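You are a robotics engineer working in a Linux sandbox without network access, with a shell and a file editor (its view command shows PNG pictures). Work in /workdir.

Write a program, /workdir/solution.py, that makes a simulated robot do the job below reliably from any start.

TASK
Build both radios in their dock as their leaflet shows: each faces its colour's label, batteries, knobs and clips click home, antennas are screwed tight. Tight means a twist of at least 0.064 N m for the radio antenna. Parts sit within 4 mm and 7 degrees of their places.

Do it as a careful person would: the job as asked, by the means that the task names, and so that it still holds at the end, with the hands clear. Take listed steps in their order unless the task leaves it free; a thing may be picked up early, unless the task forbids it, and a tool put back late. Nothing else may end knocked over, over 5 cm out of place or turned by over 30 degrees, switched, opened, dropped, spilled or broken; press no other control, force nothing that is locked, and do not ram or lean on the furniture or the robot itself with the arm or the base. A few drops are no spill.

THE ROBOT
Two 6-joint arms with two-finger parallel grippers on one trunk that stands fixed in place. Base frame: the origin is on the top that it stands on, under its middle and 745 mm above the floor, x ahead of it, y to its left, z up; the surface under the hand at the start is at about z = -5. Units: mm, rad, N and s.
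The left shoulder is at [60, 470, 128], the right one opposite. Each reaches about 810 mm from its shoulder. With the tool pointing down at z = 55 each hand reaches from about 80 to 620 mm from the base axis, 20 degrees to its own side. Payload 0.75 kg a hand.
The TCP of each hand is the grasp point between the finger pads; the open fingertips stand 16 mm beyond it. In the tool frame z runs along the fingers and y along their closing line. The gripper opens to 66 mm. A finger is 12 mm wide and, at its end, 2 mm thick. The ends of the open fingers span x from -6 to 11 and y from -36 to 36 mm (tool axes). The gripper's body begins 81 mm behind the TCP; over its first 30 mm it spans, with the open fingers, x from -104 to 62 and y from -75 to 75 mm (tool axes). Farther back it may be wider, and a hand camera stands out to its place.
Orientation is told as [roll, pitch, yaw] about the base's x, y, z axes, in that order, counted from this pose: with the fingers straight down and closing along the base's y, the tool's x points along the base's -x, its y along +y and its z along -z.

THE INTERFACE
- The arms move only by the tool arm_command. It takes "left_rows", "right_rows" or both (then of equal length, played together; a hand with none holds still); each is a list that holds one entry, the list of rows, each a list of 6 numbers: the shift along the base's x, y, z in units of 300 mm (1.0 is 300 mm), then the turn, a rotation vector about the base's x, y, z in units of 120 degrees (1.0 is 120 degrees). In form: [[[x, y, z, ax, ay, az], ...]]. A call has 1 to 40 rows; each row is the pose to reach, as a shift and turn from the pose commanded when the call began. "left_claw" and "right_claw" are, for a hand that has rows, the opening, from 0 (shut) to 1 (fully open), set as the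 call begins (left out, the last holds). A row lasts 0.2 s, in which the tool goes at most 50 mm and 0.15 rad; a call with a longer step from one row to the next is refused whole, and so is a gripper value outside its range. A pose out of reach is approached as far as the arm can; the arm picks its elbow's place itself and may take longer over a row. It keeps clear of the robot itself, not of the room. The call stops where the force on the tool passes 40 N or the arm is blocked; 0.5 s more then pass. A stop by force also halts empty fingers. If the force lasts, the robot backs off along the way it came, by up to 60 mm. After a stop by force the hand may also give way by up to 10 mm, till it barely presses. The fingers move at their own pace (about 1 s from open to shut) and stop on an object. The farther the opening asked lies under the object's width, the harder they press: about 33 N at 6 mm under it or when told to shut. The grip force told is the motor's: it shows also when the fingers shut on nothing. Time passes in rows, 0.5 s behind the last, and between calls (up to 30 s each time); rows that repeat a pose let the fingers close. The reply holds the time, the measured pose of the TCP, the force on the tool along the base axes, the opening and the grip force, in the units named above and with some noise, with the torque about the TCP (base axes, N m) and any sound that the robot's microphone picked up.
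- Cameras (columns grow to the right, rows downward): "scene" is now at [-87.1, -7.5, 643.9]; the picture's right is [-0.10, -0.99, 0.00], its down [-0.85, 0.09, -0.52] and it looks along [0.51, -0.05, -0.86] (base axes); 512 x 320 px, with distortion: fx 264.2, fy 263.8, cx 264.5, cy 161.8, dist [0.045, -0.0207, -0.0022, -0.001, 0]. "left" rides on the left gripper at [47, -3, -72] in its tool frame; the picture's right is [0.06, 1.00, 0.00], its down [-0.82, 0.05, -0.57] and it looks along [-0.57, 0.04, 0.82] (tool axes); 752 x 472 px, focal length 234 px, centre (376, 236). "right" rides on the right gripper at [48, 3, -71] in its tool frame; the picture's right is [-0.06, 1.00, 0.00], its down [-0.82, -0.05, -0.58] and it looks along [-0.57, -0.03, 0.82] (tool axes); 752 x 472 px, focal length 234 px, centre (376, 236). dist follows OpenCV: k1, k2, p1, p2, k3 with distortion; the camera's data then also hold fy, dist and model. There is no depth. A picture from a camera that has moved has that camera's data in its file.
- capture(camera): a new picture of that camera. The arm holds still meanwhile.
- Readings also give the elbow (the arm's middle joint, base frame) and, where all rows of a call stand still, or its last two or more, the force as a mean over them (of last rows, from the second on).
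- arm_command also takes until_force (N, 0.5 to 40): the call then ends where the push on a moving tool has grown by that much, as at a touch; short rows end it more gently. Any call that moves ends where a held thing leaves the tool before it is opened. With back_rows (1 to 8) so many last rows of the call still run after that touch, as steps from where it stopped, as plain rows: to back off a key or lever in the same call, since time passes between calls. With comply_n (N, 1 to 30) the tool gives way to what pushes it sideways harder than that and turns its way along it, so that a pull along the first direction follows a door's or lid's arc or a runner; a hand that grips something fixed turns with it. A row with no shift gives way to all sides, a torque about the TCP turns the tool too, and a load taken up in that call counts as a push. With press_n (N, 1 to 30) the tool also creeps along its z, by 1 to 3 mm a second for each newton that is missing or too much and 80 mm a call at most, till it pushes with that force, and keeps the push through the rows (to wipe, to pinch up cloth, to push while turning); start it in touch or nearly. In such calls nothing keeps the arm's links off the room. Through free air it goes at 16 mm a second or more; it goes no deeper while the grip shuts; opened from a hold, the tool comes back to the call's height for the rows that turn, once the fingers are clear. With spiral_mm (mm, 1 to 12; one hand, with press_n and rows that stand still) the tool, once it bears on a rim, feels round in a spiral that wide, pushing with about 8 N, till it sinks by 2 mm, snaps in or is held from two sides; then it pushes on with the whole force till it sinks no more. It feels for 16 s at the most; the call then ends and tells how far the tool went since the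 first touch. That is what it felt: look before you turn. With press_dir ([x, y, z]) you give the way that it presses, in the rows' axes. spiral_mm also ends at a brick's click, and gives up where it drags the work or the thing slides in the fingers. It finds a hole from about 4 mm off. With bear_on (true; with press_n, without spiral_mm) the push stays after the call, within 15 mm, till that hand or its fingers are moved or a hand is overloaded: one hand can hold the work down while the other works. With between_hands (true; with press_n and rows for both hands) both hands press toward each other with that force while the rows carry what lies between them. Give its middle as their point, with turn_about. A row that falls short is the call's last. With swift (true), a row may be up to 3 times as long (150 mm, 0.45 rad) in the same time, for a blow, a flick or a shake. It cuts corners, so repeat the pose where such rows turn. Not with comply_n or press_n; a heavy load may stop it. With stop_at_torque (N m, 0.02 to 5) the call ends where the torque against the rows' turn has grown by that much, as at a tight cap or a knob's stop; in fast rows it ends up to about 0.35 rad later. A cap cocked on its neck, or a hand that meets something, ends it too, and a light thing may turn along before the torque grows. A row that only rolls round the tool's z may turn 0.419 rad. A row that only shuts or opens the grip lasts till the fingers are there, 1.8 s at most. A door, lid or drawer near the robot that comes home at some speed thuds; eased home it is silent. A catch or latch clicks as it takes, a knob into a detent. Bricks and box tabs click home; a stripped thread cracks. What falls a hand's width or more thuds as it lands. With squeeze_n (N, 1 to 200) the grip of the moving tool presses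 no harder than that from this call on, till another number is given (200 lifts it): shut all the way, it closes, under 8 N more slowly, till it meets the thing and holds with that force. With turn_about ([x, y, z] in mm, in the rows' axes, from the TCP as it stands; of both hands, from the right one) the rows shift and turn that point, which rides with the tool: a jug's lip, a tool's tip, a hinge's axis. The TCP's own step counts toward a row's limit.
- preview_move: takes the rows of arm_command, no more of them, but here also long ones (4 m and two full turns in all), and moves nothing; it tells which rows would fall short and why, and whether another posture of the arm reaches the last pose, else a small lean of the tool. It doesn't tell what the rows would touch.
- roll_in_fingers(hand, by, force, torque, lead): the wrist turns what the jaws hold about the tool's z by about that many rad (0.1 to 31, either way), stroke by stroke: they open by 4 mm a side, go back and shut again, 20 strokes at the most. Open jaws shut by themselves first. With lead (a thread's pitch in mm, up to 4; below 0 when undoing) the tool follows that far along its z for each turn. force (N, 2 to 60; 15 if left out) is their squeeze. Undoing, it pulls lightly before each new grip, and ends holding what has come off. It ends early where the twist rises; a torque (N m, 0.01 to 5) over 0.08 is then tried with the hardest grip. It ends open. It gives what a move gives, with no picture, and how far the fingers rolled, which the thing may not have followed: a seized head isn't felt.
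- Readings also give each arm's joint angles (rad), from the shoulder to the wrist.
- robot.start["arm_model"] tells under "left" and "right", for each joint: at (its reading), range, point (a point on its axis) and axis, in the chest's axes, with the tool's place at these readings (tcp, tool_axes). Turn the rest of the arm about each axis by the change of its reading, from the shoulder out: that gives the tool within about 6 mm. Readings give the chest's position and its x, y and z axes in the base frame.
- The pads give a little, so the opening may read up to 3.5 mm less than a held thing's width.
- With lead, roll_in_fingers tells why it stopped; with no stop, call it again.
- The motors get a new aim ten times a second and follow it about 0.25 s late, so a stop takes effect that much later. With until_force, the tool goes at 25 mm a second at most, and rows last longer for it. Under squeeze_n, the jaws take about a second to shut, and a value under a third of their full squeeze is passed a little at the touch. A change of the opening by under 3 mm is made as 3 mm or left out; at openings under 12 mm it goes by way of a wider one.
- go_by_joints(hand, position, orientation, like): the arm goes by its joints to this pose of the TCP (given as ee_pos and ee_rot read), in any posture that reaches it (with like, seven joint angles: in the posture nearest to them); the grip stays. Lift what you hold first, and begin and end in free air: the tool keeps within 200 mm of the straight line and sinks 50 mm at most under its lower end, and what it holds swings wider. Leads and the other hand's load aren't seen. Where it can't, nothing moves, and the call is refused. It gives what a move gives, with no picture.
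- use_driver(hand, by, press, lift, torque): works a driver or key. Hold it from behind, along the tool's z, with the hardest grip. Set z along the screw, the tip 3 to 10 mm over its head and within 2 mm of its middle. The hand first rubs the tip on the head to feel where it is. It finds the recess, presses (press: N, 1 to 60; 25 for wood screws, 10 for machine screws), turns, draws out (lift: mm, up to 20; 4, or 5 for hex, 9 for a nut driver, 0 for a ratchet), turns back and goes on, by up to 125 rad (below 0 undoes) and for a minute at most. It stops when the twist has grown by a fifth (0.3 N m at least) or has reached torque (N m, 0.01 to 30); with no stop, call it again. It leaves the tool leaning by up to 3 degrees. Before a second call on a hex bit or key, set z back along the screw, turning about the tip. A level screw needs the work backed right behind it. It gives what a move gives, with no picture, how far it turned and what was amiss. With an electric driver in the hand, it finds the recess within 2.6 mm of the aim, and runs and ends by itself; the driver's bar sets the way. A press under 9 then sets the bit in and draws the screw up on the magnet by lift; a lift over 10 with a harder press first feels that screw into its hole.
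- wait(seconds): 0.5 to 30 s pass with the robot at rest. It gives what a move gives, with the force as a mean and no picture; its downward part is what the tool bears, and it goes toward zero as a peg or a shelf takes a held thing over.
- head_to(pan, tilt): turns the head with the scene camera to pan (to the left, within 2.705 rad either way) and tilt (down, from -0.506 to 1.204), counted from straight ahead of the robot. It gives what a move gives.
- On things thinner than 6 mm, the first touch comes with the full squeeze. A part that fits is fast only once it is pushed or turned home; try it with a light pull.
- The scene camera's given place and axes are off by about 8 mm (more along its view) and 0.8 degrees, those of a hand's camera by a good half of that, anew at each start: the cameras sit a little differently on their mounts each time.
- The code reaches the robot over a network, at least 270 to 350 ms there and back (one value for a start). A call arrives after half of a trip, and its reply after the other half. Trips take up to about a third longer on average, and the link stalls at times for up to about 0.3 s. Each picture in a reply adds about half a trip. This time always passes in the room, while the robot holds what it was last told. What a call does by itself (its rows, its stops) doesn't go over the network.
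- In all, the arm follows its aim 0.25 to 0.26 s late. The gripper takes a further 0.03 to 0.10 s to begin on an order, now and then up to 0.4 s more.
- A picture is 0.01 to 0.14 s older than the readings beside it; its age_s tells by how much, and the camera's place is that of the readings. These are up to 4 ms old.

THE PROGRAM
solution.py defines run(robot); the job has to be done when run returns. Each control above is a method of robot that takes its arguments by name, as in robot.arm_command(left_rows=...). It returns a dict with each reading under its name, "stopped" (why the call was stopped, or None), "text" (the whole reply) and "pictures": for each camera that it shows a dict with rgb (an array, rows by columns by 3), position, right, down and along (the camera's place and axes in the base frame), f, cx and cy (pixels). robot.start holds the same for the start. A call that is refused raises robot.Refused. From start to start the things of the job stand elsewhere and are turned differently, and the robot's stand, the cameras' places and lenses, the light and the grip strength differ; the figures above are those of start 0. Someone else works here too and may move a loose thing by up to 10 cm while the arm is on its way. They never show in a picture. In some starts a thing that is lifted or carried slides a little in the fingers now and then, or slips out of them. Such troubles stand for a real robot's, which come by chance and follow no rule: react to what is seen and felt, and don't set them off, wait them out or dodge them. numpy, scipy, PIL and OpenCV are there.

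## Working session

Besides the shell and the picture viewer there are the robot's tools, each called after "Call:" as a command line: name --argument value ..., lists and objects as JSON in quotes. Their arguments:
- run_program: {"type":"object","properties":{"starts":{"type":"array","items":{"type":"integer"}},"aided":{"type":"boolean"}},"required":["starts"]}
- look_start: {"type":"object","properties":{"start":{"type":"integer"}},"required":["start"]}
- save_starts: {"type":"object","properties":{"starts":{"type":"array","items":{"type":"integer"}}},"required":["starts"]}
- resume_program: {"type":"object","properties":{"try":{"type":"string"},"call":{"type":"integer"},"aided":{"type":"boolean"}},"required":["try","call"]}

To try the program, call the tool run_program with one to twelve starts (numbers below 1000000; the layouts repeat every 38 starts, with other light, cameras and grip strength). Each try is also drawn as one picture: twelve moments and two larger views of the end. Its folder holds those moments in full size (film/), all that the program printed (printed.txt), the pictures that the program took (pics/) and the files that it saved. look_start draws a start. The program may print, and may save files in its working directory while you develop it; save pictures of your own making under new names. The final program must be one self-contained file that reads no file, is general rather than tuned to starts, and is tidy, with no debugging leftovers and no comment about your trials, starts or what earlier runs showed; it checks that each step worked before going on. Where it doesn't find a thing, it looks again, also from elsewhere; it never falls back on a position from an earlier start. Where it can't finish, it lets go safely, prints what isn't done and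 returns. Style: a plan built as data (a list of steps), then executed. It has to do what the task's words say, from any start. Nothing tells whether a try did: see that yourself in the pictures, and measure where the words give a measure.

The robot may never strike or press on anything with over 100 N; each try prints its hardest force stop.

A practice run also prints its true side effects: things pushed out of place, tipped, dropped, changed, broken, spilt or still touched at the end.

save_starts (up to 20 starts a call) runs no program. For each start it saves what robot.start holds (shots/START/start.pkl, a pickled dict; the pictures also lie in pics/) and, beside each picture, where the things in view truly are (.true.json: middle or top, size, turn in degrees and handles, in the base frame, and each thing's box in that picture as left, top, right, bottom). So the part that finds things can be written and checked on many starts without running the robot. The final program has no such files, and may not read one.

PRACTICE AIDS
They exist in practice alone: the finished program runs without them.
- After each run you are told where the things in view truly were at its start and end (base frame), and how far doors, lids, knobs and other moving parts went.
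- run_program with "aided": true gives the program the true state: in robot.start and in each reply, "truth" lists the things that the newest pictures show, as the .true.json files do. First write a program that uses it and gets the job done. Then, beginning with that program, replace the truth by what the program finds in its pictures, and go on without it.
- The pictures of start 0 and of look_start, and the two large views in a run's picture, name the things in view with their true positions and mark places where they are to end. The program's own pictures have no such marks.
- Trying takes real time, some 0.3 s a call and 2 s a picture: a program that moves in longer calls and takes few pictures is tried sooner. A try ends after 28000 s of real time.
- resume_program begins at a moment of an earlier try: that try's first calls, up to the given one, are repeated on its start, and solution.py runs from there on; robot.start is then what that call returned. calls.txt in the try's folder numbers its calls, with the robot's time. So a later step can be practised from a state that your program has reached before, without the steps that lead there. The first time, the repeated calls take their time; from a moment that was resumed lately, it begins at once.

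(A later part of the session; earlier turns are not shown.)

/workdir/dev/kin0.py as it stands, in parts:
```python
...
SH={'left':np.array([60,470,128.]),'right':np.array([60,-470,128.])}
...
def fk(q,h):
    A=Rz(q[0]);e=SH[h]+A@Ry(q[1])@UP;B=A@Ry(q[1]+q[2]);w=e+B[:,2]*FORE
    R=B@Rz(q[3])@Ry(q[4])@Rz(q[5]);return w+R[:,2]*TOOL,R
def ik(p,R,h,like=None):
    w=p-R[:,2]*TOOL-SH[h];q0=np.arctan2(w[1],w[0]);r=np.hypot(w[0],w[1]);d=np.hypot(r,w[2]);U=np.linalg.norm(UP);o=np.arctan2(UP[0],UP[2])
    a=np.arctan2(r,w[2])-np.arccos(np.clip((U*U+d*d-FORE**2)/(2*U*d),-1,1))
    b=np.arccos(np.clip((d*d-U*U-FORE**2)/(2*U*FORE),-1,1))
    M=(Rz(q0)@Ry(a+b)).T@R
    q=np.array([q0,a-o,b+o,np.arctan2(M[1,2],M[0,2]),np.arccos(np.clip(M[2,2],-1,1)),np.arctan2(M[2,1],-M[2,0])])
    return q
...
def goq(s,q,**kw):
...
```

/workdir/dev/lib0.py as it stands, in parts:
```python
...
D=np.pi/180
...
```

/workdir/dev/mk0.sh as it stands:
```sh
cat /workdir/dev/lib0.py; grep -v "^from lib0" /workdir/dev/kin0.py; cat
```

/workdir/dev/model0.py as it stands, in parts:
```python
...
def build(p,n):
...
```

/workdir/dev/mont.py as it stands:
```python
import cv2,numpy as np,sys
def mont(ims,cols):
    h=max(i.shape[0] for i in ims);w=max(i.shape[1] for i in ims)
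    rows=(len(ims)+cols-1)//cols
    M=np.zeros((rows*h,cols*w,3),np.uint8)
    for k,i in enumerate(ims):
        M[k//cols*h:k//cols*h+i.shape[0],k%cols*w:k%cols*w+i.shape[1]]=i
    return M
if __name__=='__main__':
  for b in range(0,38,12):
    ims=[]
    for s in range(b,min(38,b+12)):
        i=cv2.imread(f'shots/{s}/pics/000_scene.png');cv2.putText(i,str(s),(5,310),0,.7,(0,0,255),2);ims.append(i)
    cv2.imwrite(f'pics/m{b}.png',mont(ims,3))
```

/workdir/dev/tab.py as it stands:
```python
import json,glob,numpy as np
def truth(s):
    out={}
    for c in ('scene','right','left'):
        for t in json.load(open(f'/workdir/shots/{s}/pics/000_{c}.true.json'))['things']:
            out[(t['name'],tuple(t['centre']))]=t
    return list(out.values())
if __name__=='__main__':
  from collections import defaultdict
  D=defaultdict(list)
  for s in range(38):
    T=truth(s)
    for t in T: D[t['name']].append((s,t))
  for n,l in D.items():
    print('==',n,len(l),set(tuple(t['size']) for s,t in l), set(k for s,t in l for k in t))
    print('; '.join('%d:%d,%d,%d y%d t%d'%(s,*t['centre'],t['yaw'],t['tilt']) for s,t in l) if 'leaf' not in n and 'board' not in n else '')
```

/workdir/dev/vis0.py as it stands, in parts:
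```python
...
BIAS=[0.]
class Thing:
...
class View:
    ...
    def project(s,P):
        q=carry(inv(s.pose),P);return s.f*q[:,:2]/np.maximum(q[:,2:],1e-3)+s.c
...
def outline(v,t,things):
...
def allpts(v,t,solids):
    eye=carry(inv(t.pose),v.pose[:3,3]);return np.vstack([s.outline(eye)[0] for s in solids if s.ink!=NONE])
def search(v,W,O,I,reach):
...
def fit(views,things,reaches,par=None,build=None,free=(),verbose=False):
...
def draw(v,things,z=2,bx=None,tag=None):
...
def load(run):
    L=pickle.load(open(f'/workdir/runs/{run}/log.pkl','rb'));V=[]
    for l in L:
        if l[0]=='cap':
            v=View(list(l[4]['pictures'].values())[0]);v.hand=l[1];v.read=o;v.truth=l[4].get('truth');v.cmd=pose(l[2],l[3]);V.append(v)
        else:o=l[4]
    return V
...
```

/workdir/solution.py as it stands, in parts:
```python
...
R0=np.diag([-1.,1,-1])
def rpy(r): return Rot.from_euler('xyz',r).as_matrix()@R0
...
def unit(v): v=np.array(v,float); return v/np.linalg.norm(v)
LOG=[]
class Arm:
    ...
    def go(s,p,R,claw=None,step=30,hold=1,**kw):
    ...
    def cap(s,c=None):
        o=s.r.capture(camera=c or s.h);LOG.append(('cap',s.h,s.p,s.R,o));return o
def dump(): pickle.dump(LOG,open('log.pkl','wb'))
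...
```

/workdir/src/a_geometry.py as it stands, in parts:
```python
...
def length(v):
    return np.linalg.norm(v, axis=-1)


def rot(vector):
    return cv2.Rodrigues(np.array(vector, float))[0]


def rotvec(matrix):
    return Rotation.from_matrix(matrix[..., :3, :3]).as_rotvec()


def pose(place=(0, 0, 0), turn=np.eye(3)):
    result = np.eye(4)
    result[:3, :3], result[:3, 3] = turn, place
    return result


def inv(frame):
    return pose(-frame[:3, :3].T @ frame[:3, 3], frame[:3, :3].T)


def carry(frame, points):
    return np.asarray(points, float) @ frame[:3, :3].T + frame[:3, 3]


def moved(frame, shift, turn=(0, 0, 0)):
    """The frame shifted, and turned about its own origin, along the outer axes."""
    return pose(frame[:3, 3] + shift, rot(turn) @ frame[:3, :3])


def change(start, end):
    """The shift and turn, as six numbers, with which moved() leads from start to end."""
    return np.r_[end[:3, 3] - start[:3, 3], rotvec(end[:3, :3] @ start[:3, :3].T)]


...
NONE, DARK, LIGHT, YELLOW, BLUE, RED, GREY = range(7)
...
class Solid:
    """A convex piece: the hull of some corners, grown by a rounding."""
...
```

View /workdir/pics/a.png

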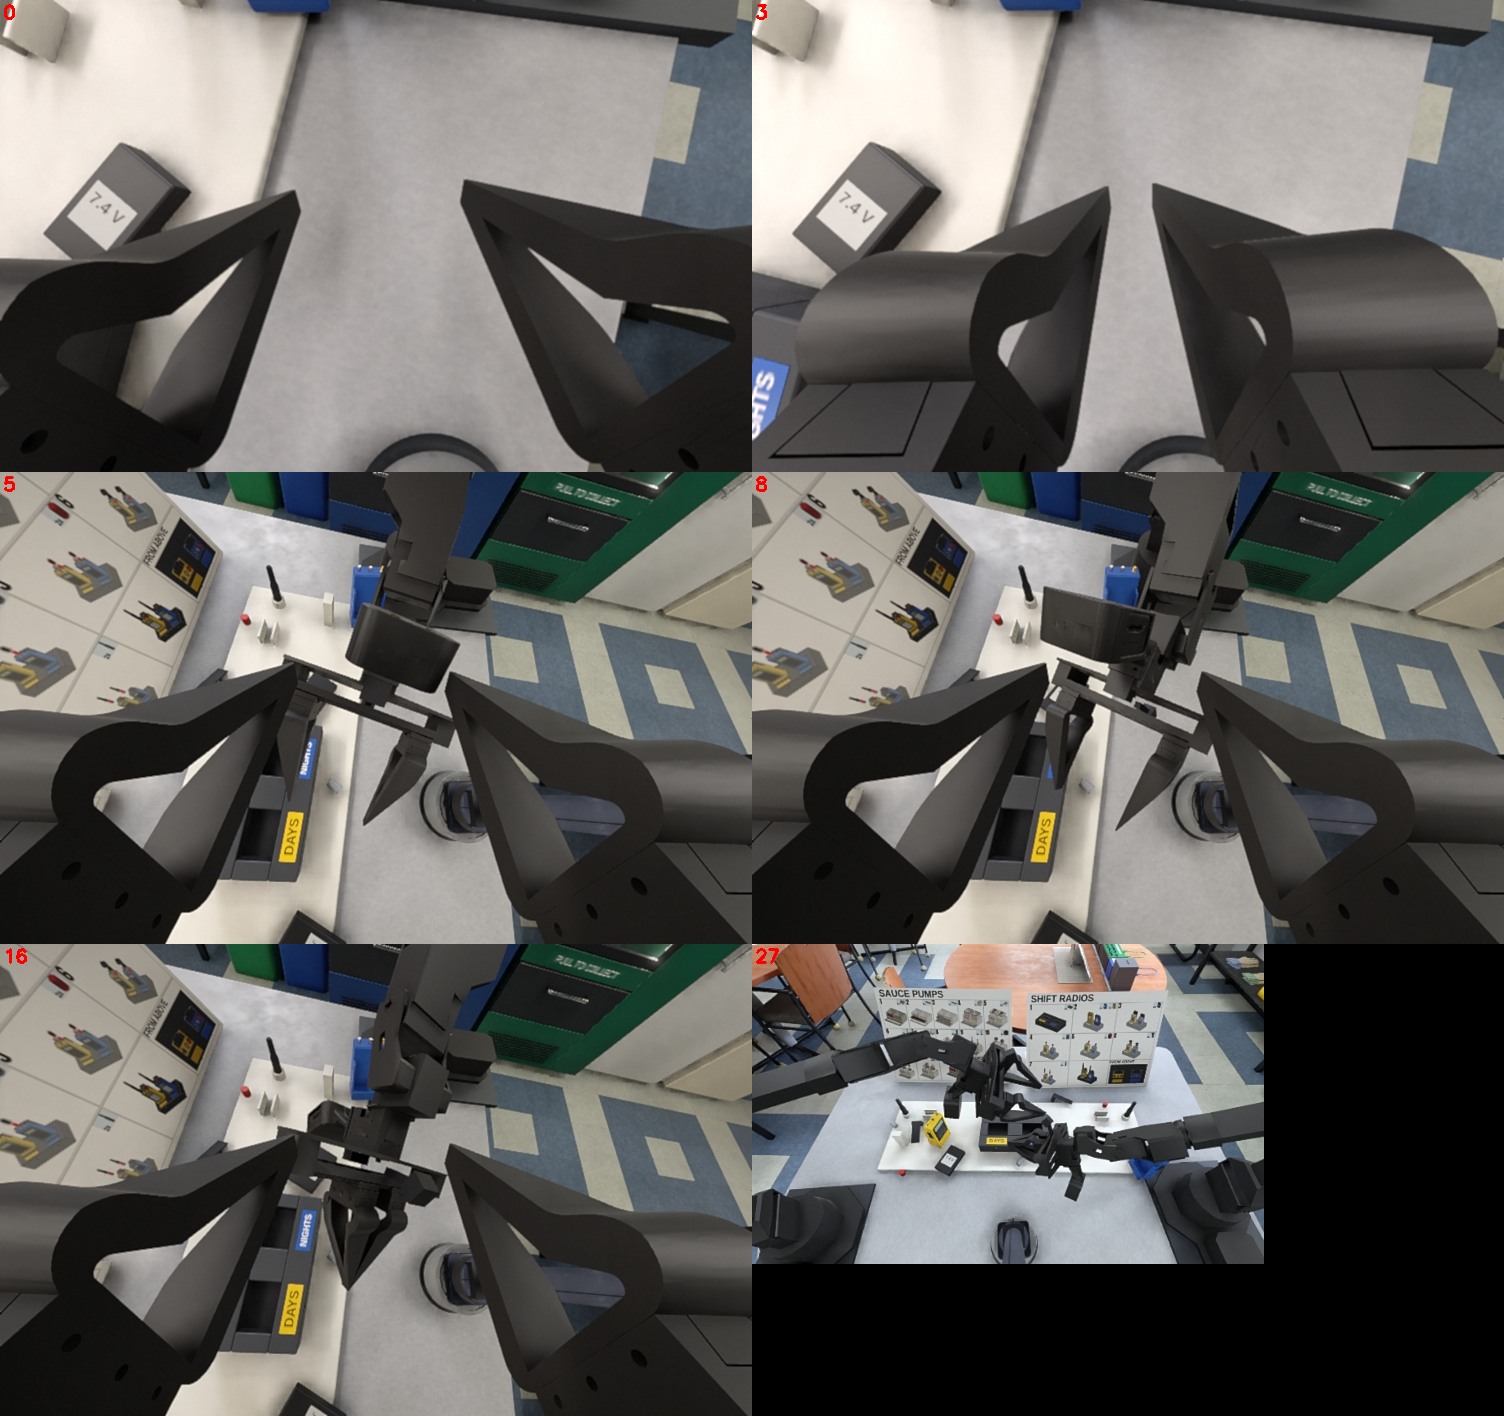

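```bash
cd /workdir; sh dev/mk0.sh > solution.py <<'E'
def run(robot):
    R=Arm(robot,'right');R.R=R0;L=Arm(robot,'left');L.R=R0
    LOG.append(('start','left',0,0,robot.start))
    try:
        L.go([445,130,200],R0,claw=1);L.go([445,130,60],R0)
        eye=np.array([300,40,175.]);at=np.array([445,130,165.])
        z=unit(at-eye);x=unit(np.cross([0,0,1],z));C=np.c_[x,np.cross(z,x),z]
        RL=Rot.from_matrix(C@R.cR.T).as_matrix();q=ik(eye-RL@R.cp,RL,'right');print(q)
        goq(R,q)
        for a in np.arange(-170,171,20):
            q=ik(L.p,R0,'left');q[5]=a*D;goq(L,q,hold=2);R.cap()
    finally: dump()
E
cat > dev/cal0.py <<'E'
from model0 import *
import kin0
from scipy.optimize import least_squares
def jac(q,h):
    T=pose(*kin0.fk(q,h));return np.array([change(T,pose(*kin0.fk(q+1e-5*e,h)))/1e-5 for e in np.eye(6)]).T
def readq(o,h):return kin0.ik(np.array(o[h+'_ee_pos']),kin0.rpy(o[h+'_ee_rot']),h)
def tool(x,q,h,j=None):
    j=jac(q,h) if j is None else j
    S=pose(kin0.SH[h]);return S@pose(x[6:9],rot(x[9:12]/500))@inv(S)@pose(*kin0.fk(q+x[12:18]/500+x[18:24]*j[2]/300/500,h))
def calib(st,h,sag=1):
    V,T=pickle.load(open(f'/workdir/dev/cal{st}.pkl','rb'))
    vs=[v for v in V if v.hand==h]
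    Rd=[pose(v.read[h+'_ee_pos'],kin0.rpy(v.read[h+'_ee_rot'])) for v in vs]
    M=inv(Rd[0])@vs[0].prior;M=moved(M,*np.mean([change(M,inv(r)@v.prior) for r,v in zip(Rd,vs)],0).reshape(2,3))
    Rd=[v.prior@inv(M) for v in vs]
    Q=np.array([kin0.ik(r[:3,3],r[:3,:3],h) for r in Rd]);J=[jac(q,h)*sag for q in Q]
    res=lambda x:np.r_[np.ravel([change(tool(x,q,h,j),v.pose@inv(moved(M,x[:3],x[3:6]/500)))*[1,1,1,300,300,300] for q,j,v in zip(Q,J,vs)]),x*.02]
    s=least_squares(res,np.zeros(24),loss='soft_l1');r=s.fun[:-24].reshape(-1,6)
    print(st,h,sag,np.sqrt(np.median(r**2,0))*1.48*[1,1,1,.19,.19,.19],'shift',s.x[6:9],'rot',s.x[9:12]*.115,'off',s.x[12:18]*.115,'sag',s.x[19:23]*.115)
    return s.x,moved(M,s.x[:3],s.x[3:6]/500)
if __name__=='__main__':
    C={}
    for st in(2,4,22):
        for h in('right','left'):
            calib(st,h,0);C[st,h]=calib(st,h)
    pickle.dump(C,open('/workdir/dev/calib.pkl','wb'))
E
cd dev; python3 cal0.py
```

```text
2 right 0 [0.23 0.19 0.16 0.03 0.06 0.02] shift [ 6.15 -0.78  0.9 ] rot [ 0.   -0.45  0.01] off [ 0.01  0.66 -0.11  0.15  1.75 -0.79] sag [0. 0. 0. 0.]
2 right 1 [0.22 0.17 0.19 0.02 0.06 0.02] shift [ 6.1  -1.01  1.11] rot [-0.01 -0.44  0.02] off [ 0.02  0.77 -0.21  0.14  1.75 -0.78] sag [ 0.05 -0.05  0.02 -0.06]
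2 left 0 [0.22 0.11 0.1  0.03 0.04 0.02] shift [ 1.78 -1.36 -0.09] rot [ 0.19  0.16 -0.23] off [-0.23 -0.15 -0.18  1.49  0.76 -0.12] sag [0. 0. 0. 0.]
2 left 1 [0.24 0.12 0.09 0.03 0.04 0.02] shift [ 1.74 -1.28  0.16] rot [ 0.12  0.14 -0.23] off [-0.23 -0.06 -0.24  1.5   0.74 -0.13] sag [ 0.01 -0.05 -0.07 -0.09]
4 right 0 [0.21 0.2  0.21 0.03 0.04 0.02] shift [0.59 2.43 0.31] rot [-0.42  0.26  0.7 ] off [ 0.7  -0.1  -0.37 -4.25  0.6  -0.59] sag [0. 0. 0. 0.]
4 right 1 [0.18 0.21 0.16 0.03 0.04 0.02] shift [0.36 2.26 0.36] rot [-0.49  0.33  0.7 ] off [ 0.7  -0.15 -0.64 -4.28  0.61 -0.59] sag [-0.01 -0.19  0.12  0.21]
4 left 0 [0.24 0.28 0.13 0.03 0.07 0.02] shift [-0.21 -0.74  2.34] rot [ 0.22 -0.01 -0.16] off [-0.16 -0.15  0.46  0.99 -0.75  1.15] sag [0. 0. 0. 0.]
4 left 1 [0.24 0.28 0.17 0.03 0.05 0.02] shift [-0.31 -0.53  2.76] rot [ 0.19  0.02 -0.17] off [-0.17 -0.2   0.37  1.02 -0.8   1.14] sag [-0.05 -0.07 -0.03 -0.2 ]
22 right 0 [0.17 0.26 0.21 0.06 0.09 0.03] shift [ 3.15 -5.63  1.39] rot [ 0.14 -0.27 -0.81] off [-0.81 -0.07  0.35  5.88  0.08 -1.29] sag [0. 0. 0. 0.]
22 right 1 [0.16 0.22 0.21 0.07 0.08 0.03] shift [ 3.03 -5.94  1.48] rot [ 0.1  -0.25 -0.81] off [-0.81  0.05  0.16  5.87  0.11 -1.28] sag [ 0.07 -0.1   0.04  0.15]
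22 left 0 [0.21 0.13 0.14 0.02 0.03 0.01] shift [-4.03 -0.38  0.61] rot [ 0.08  0.62 -0.11] off [-0.11 -0.42 -0.16  0.64 -0.98  0.41] sag [0. 0. 0. 0.]
22 left 1 [0.21 0.12 0.13 0.02 0.04 0.01] shift [-3.98 -0.46  0.52] rot [ 0.09  0.63 -0.11] off [-0.11 -0.48 -0.11  0.64 -0.99  0.41] sag [-0.02  0.04  0.02 -0.02]
```

Call:
run_program --starts '[2]' --aided true

```text
start 2: the program ran to its end; ended at 58 s after 39 calls; force stops 0; side effects: none; picture: runs/011_start2/film.png
truly, at the start (base frame, mm): yellow radio body middle [289.0, 203.0, 61.0], turned -27.0 degrees; blue radio body middle [155.0, -353.0, 61.0], turned 8.0 degrees; battery pack middle [215.0, 166.0, 10.0], turned 59.0 degrees; grey channel knob middle [345.0, 349.0, 9.0], turned 141.0 degrees; red volume knob middle [191.0, 296.0, 1.0], turned 44.0 degrees; belt clip middle [315.0, 276.0, 6.0], turned 90.0 degrees; radio antenna middle [382.0, 318.0, 45.0], turned -95.0 degrees; battery pack middle [240.0, -175.0, 10.0], turned -31.0 degrees; grey channel knob middle [196.0, -29.0, 9.0], turned -127.0 degrees; red volume knob middle [373.0, -319.0, 11.0], turned -33.0 degrees; belt clip middle [404.0, -183.0, 4.0], turned 159.0 degrees; radio antenna middle [322.0, -370.0, 45.0], turned -95.0 degrees; radio leaflet middle [558.0, -287.0, 125.0], turned -93.0 degrees; sauce pump leaflet middle [614.0, 177.0, 125.0], turned -95.0 degrees
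truly, at the end (base frame, mm): yellow radio body middle [289.0, 203.0, 61.0], turned -27.0 degrees; blue radio body middle [155.0, -353.0, 61.0], turned 8.0 degrees; battery pack middle [215.0, 166.0, 10.0], turned 59.0 degrees; grey channel knob middle [345.0, 349.0, 9.0], turned 141.0 degrees; red volume knob middle [191.0, 296.0, 1.0], turned 44.0 degrees; belt clip middle [315.0, 276.0, 6.0], turned 90.0 degrees; radio antenna middle [382.0, 318.0, 45.0], turned -95.0 degrees; battery pack middle [240.0, -175.0, 10.0], turned -31.0 degrees; grey channel knob middle [196.0, -29.0, 9.0], turned -127.0 degrees; red volume knob middle [373.0, -319.0, 11.0], turned -33.0 degrees; belt clip middle [404.0, -183.0, 4.0], turned 159.0 degrees; twin radio dock middle [282.0, -20.0, 23.0], turned -95.0 degrees; white parts board middle [292.0, -21.0, 28.0], turned -95.0 degrees; sauce pump leaflet middle [614.0, 177.0, 125.0], turned -95.0 degrees; radio leaflet middle [558.0, -287.0, 125.0], turned -93.0 degrees
[ 1.20668993  0.57098457  1.1886596  -0.76725743  0.75562761  0.99508338]
STOP stopped in row 5 (left hand): the arm was blocked (hand on the other arm); the commanded pose is now the measured one
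STOP stopped in row 5 (left hand): the arm was blocked (hand on the other arm); the commanded pose is now the measured one
```

```bash
cd /workdir; cat > /tmp/t.py <<'E'
import sys;sys.path.insert(0,'/workdir/dev')
from cal0 import *
C=pickle.load(open('/workdir/dev/calib.pkl','rb'))
V=load('011_start2')
gx,gy,gz=np.arange(-130,80.),np.arange(-85,86.),np.arange(-210,25.)
G=np.stack(np.meshgrid(gx,gy,gz,indexing='ij'),-1).reshape(-1,3).astype('f4');out=np.zeros(len(G),np.uint8)
for v in V:
    v.pose=inv(tool(C[2,'left'][0],readq(v.read,'left'),'left'))@tool(C[2,'right'][0],readq(v.read,'right'),'right')@C[2,'right'][1]
    i=np.flatnonzero(out<2)
    for k in np.array_split(i,8):
        uv=v.project(G[k]).round().astype(int);out[k]+=v.rgb.min(2)[uv[:,1].clip(0,471),uv[:,0].clip(0,751)]>105
O=(out<2).reshape(len(gx),len(gy),len(gz));np.save('/workdir/dev/hull.npy',O)
def show(A,u,w,z=3):
    im=cv2.cvtColor(cv2.resize((255-np.clip(A.T*3+(A.T>0)*60,0,255)).astype('u1'),None,fx=z,fy=z,interpolation=0),8)
    for k,a in enumerate(u):
        if a%20==0:cv2.line(im,(k*z+1,0),(k*z+1,999),(0,160,0));cv2.putText(im,'%d'%a,(k*z,10),0,.4,(0,0,255))
    for k,a in enumerate(w):
        if a%20==0:cv2.line(im,(0,k*z+1),(999,k*z+1),(0,160,0));cv2.putText(im,'%d'%a,(0,k*z),0,.4,(0,0,255))
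    return im
cv2.imwrite('/workdir/pics/a.png',np.hstack([show(O.sum(1),gx,gz),show(O.sum(0),gy,gz),np.vstack([V[k].rgb[:353,230:530,::-1] for k in (3,9)])[:705]]))
E
python3 /tmp/t.py
```

```text
(no output)
```

View /workdir/pics/a.png

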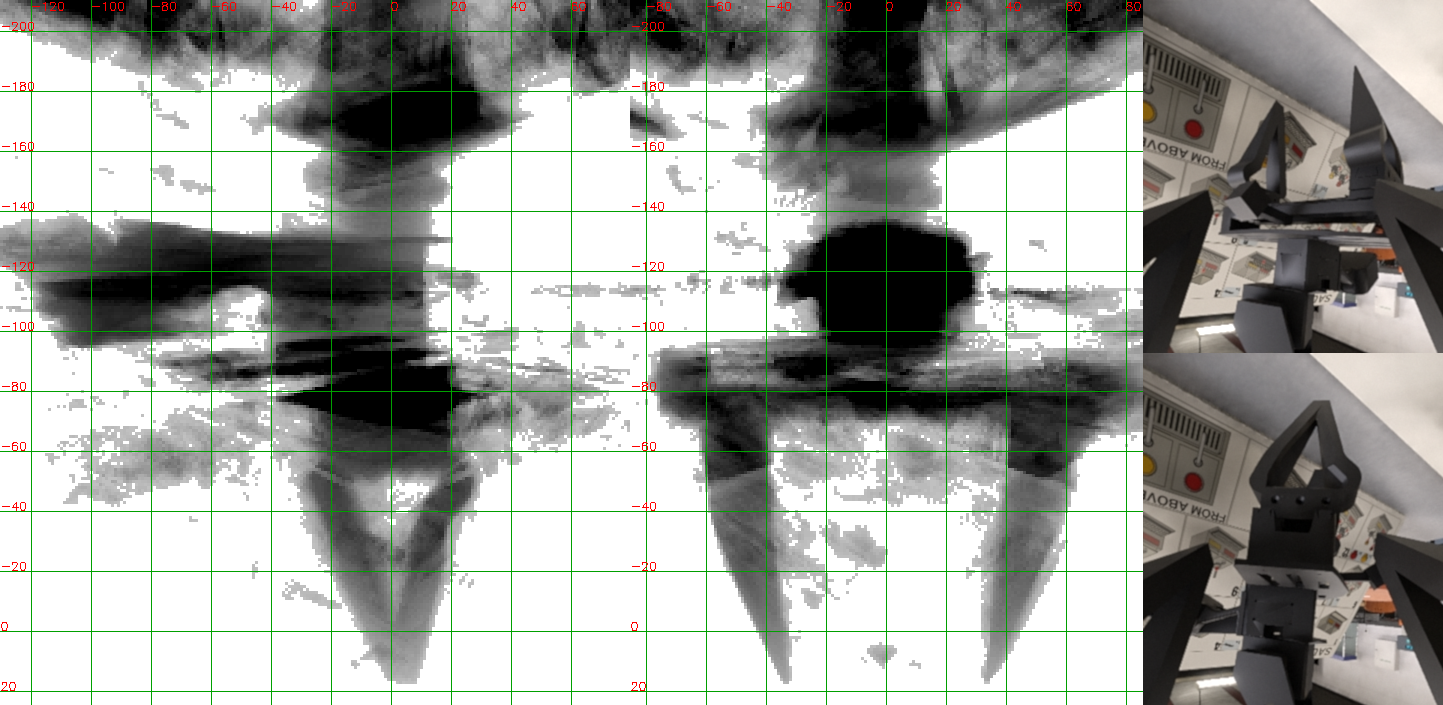

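```bash
cd /workdir; cat > dev/fing0.py <<'E'
from cal0 import *
import vis0
C=pickle.load(open('/workdir/dev/calib.pkl','rb'))
BIAS[0]=.45
W=[]
for st in(2,4,22):
    V,T=pickle.load(open(f'/workdir/dev/cal{st}.pkl','rb'))
    for h in('right','left'):
        vs=[v for v in V if v.hand==h];v=vs[0];v.img=np.mean([u.rgb for u in vs],0).astype('f4');v.rgb=v.img.astype('u1');v.mask*=0
        v.pose=C[st,h][1];v.gap=66;v.cam=len(W);W.append(v)
for v in load('010_start2')[:4]:
    v.pose=C[2,'right'][1];v.gap=v.read['right_finger_gap'];v.cam=0;W.append(v);print(v.gap)
print(load('010_start2')[4].read['right_finger_gap'])
M0=[v.pose for v in W[:6]]
def fingers(p,gap):
    S=[]
    for s in(-1,1):
        sec=lambda z,xa,xb,yi,yo,xo:[(x,s*(gap/2+y),z) for x,y in((xa,yi),(xb,yi),(xa,yo),(xo,yo))]
        S+=[Solid(sec(16,p[0],p[1],p[2],p[3],p[1])+sec(-15,p[4],p[5],p[6],p[7],p[5]),DARK,0,1.),
            Solid(sec(-14,p[4],p[5],p[6]-.3,p[7],p[5])+sec(-35,-27,22,4,25,22)),
            Solid(sec(-33,-26,21,4,25,21)+sec(-45,-31,29,5,28,29)+sec(-56,-31,29,5.5,29,29)+sec(-72,-22,22,5.5,30,22))]
    return S
p0=np.array([-2,9,0,2,-17,17,2.5,18.]);x=np.r_[p0,np.zeros(36)]
for reach in(8,8,5,4,3,2,2):
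    obs=[]
    for v in W:
        v.pose=pose(x[8+6*v.cam:11+6*v.cam],rot(x[11+6*v.cam:14+6*v.cam]/100))@M0[v.cam]
        t=Thing('f',fingers(x,v.gap),np.eye(4));idx,P,O,I=outline(v,t,[t]);uv,n,off,w=search(v,P,O,I,reach)
        k=w>.5;J=[]
        for e in np.eye(8):
            # nearest sample of the changed shape
            A=allpts(v,t,fingers(x[:8]+e*1e-3,v.gap));j=length(A[None]-P[:,None]).argmin(1);d=(A[j]-P)/1e-3;d[length(d)>3]=0;J.append(d[k])
        obs.append((P[k],np.array(J),(uv+n*off[:,None])[k],n[k]))
    xl=x.copy()
    def res(x):
        r=[]
        for v,(P,J,uv,n) in zip(W,obs):
            v.pose=pose(x[8+6*v.cam:11+6*v.cam],rot(x[11+6*v.cam:14+6*v.cam]/100))@M0[v.cam]
            r.append(((v.project(P+np.tensordot(x[:8]-xl[:8],J,1))-uv)*n).sum(1))
        return np.r_[np.concatenate(r),(x[:8]-p0)*[1,1,10,2,1,1,1,1],(x[8:].reshape(6,6)*[3,3,2,8,8,1.5]).ravel()]
    s=least_squares(res,x,loss='cauchy',f_scale=reach/3);x=s.x;print(np.median(abs(s.fun)),x[:8])
print(x[8:].reshape(6,6));res(x)
cv2.imwrite('/workdir/pics/a.png',mont([draw(v,[Thing('f',fingers(x,v.gap),np.eye(4))],2,(190,160,570,330)) for v in (W[1],W[2],W[7],W[9])],2))
E
cd dev; python3 fing0.py
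cat > /tmp/t.py <<'E'
import sys;sys.path.insert(0,'/workdir/dev')
from model0 import *
for b in (.45,.9):
    V,T,par=pickle.load(open('/workdir/dev/vt2.pkl','rb'));par.update(body_s0=39,ant_r0=7.5);BIAS[0]=b
    for t in T:t.solids=build(par,t.name)
    fit(V,T,[2,2,2,2,1.5,1.5],par,build,list(par),True)
    print(' '.join('%s=%.1f'%kv for kv in par.items()))
E
OMP_NUM_THREADS=1 python3 /tmp/t.py | grep -E "^1.5|dock"
```

```text
65.9
50.0
32.9
17.0
0.0
0.07589576963579794 [ -1.37   8.4   -0.01   1.84 -12.62  14.15   3.26  16.48]
0.08512412610911405 [ -1.44   8.4   -0.01   1.81 -12.82  14.57   3.13  15.7 ]
0.08197706146337527 [ -1.46   8.39  -0.     1.84 -12.72  14.58   3.11  15.56]
0.08347715207579534 [ -1.46   8.39   0.     1.85 -12.7   14.59   3.1   15.53]
0.07929050232979805 [ -1.47   8.38   0.01   1.86 -12.68  14.61   3.09  15.47]
0.07962591882959406 [ -1.47   8.38   0.01   1.87 -12.68  14.61   3.09  15.44]
0.08017898823340226 [ -1.47   8.37   0.01   1.88 -12.67  14.62   3.09  15.43]
[[-0.08 -0.08  0.27  0.12 -0.01  1.8 ]
 [ 0.16  0.01 -0.42 -0.02 -0.    0.53]
 [ 0.09  0.13 -0.15  0.01 -0.    0.57]
 [ 0.01 -0.02 -0.63 -0.02  0.01 -2.  ]
 [-0.1  -0.15  0.38  0.01 -0.    2.8 ]
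 [-0.04  0.04  0.1  -0.03  0.01 -0.09]]
1.5 16145 0.1699388101696968
1.5 16165 0.1686179507523775
dock_px=49.8 dock_pw=29.7 dock_y0=-21.3 dock_y1=21.7 dock_lx=50.0 dock_lw=28.2 dock_l0=-49.3 dock_l1=-29.8 dock_r=2.5 dock_br=3.1 dock_sx=270.2 dock_sw=19.8 dock_sy=70.1 dock_sg=9.0 dock_st=3.9 dock_sh=18.3 dock_qx=325.1 dock_qw=12.1 dock_q0=-38.1 dock_q1=-22.1 dock_ar=12.0 dock_ah=9.5 body_y1=2.2 body_h=110.6 body_r=4.5 body_lh=25.4 body_lw=27.9 body_lr=3.7 body_rh=84.3 body_ri=25.1 body_ry=13.5 body_sx=19.3 body_sy=-8.9 body_sr=2.9 body_s0=37.5 body_s1=102.0 body_sw=21.9 body_t0=58.7 body_t1=89.6 body_tw=6.0 bat_r=2.4 bat_lw=17.2 bat_l0=-19.2 bat_l1=11.2 clip_h=21.1 clip_w=11.9 clip_t=2.4 clip_r=2.3 grey_R=7.3 grey_r=1.4 red_R=7.0 red_r=1.5 ant_r0=8.0 ant_h0=16.4 ant_r1=7.4 ant_h1=46.2 ant_h2=55.5 ant_r2=5.5 ant_r3=4.8
1.5 16267 0.16223391890525818
1.5 16281 0.15918512642383575
dock_px=49.8 dock_pw=29.9 dock_y0=-21.4 dock_y1=21.9 dock_lx=50.0 dock_lw=28.2 dock_l0=-49.1 dock_l1=-29.9 dock_r=2.2 dock_br=3.4 dock_sx=270.1 dock_sw=19.9 dock_sy=70.0 dock_sg=9.0 dock_st=3.9 dock_sh=18.4 dock_qx=325.1 dock_qw=12.1 dock_q0=-38.1 dock_q1=-22.1 dock_ar=12.1 dock_ah=9.4 body_y1=2.2 body_h=110.4 body_r=4.3 body_lh=25.5 body_lw=27.9 body_lr=3.6 body_rh=84.4 body_ri=25.2 body_ry=13.6 body_sx=19.3 body_sy=-8.9 body_sr=3.0 body_s0=37.1 body_s1=102.1 body_sw=22.1 body_t0=58.3 body_t1=89.8 body_tw=6.1 bat_r=1.9 bat_lw=17.0 bat_l0=-19.0 bat_l1=11.0 clip_h=21.0 clip_w=12.0 clip_t=2.8 clip_r=1.8 grey_R=7.4 grey_r=1.2 red_R=7.1 red_r=1.5 ant_r0=7.9 ant_h0=16.6 ant_r1=7.6 ant_h1=46.0 ant_h2=55.5 ant_r2=5.6 ant_r3=5.0
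```

View /workdir/pics/a.png

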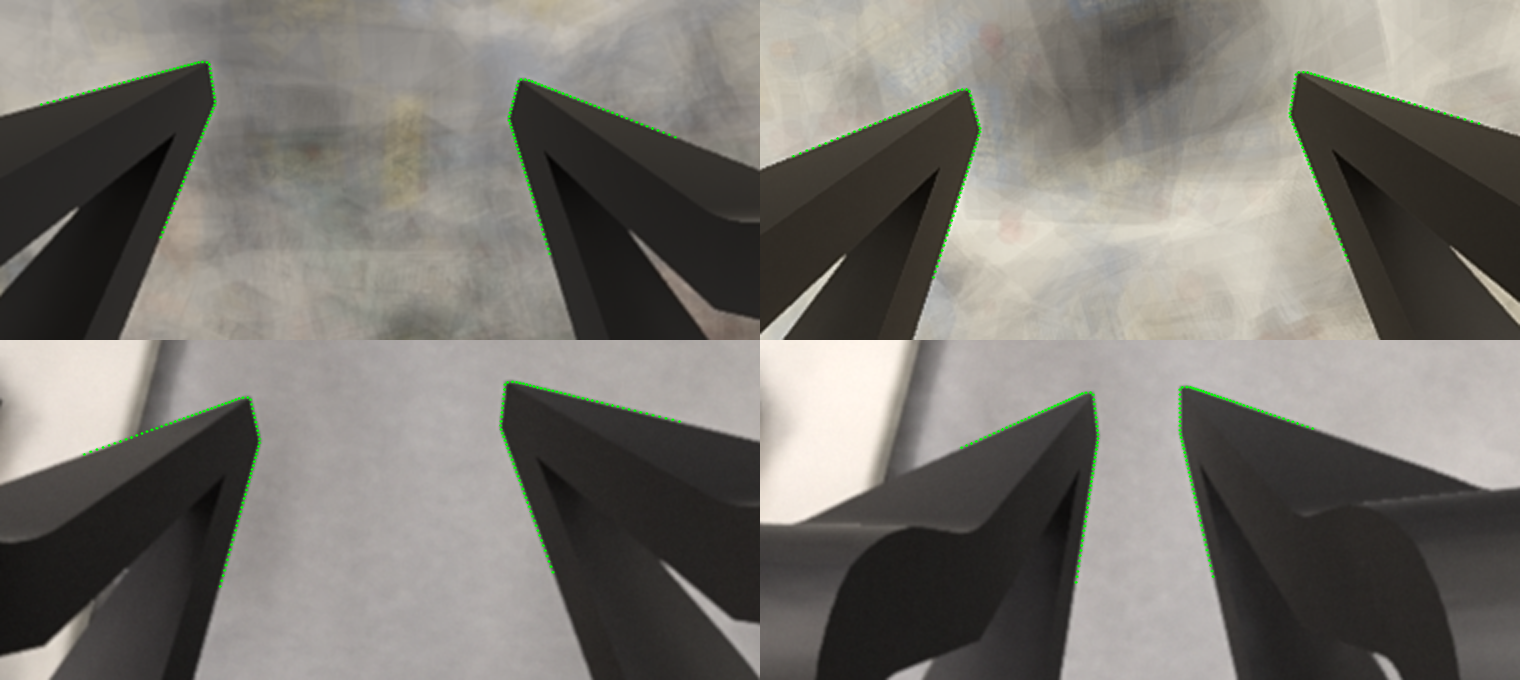

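```bash
cd /workdir
python3 - <<'E'
import sys;sys.path.insert(0,'/workdir/dev')
from vis0 import *
from tab import truth
def dock(tr):
    an=sorted([t['centre'] for t in tr if 'antenna' in t['name']],key=lambda c:c[1]);R=rot(Z*np.arctan2(an[0][1]-an[1][1],an[0][0]-an[1][0]))
    return pose(np.mean(an,0)-R@[0,70,42.8],R)
A=[];P=[]
for s in range(38):
    tr=truth(s);D=dock(tr);y=np.degrees(rotvec(D)[2])
    for t in tr:
        c=carry(inv(D),t['centre'])
        if 'leaf' in t['name']:A.append([c[0],c[1],t['yaw']-y,'radio' in t['name']])
        elif 'plug' not in t['name']:P.append(c)
    A.append([*D[:2,3],y,2+D[2,3]/100])
A=np.array(A)
for k in(0,1,2):a=A[A[:,3].round()==k];print(a.min(0),a.mean(0),a.max(0))
print(np.min(P,0),np.max(P,0))
ims=[]
for s in (6,3):
  for z in (0,):
    p=pickle.load(open(f'/workdir/shots/{s}/start.pkl','rb'))['pictures']['scene']
    gx,gy=np.meshgrid(np.arange(720,-280,-2.),np.arange(750,-750,-2.),indexing='ij');G=np.c_[gx.ravel(),gy.ravel(),np.full(gx.size,z)]
    q=(G-p['position'])@np.c_[p['right'],p['down'],p['along']]
    uv=cv2.projectPoints(q,np.zeros(3),np.zeros(3),np.array([[p['f'],0,p['cx']],[0,p['fy'],p['cy']],[0,0,1]]),p['dist'])[0].reshape(*gx.shape,2).astype('f4')
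    im=cv2.remap((255*(p['rgb'][:,:,::-1]/255.)**.6).astype('u1'),uv,None,2)
    for x in range(-200,300,100):
        for y in range(-700,701,100):cv2.circle(im,((750-y)//2,(720-x)//2),2,(0,0,255),-1)
    ims.append(im)
V=load('007_start4');ims+=[V[k].rgb[::-1,::-1,::-1] for k in (2,15)]
cv2.imwrite('/workdir/pics/a.png',mont(ims,2))
print(set(pickle.load(open(f'/workdir/shots/{s}/start.pkl','rb'))['pictures'][c].get('model') for s in range(38) for c in('scene',)),set((p.get('model'),p['f'],p['cx']) for s in range(38) for c,p in pickle.load(open(f'/workdir/shots/{s}/start.pkl','rb'))['pictures'].items() if c!='scene'))
S=np.array([np.r_[d['left_ee_pos'],d['right_ee_pos'],d['left_ee_rot'][2],d['right_ee_rot'][2]] for d in (pickle.load(open(f'/workdir/shots/{s}/start.pkl','rb')) for s in range(38))]);print(S.min(0),S.max(0))
E
```

```text
[-233.73  312.92   -0.49    0.  ] [-225.49  314.64    0.22    0.  ] [-224.23  335.83    3.48    0.  ]
[209.83 257.33  -8.35   1.  ] [255.76 287.83   0.28   1.  ] [314.14 312.14   7.41   1.  ]
[ 201.86  -72.14 -104.      2.  ] [275.14  -3.59 -88.15   2.05] [326.21  72.07 -75.48   2.09]
[-445.36 -233.34   -3.2 ] [441.95 194.82  59.8 ]
{'radial'} {(None, 234.5, 376.0)}
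[ 271.4   126.6   226.2   266.1  -471.3   202.5    -0.01   -0.  ] [425.8  473.7  342.4  397.    -3.4  324.7    0.     0.01]
```

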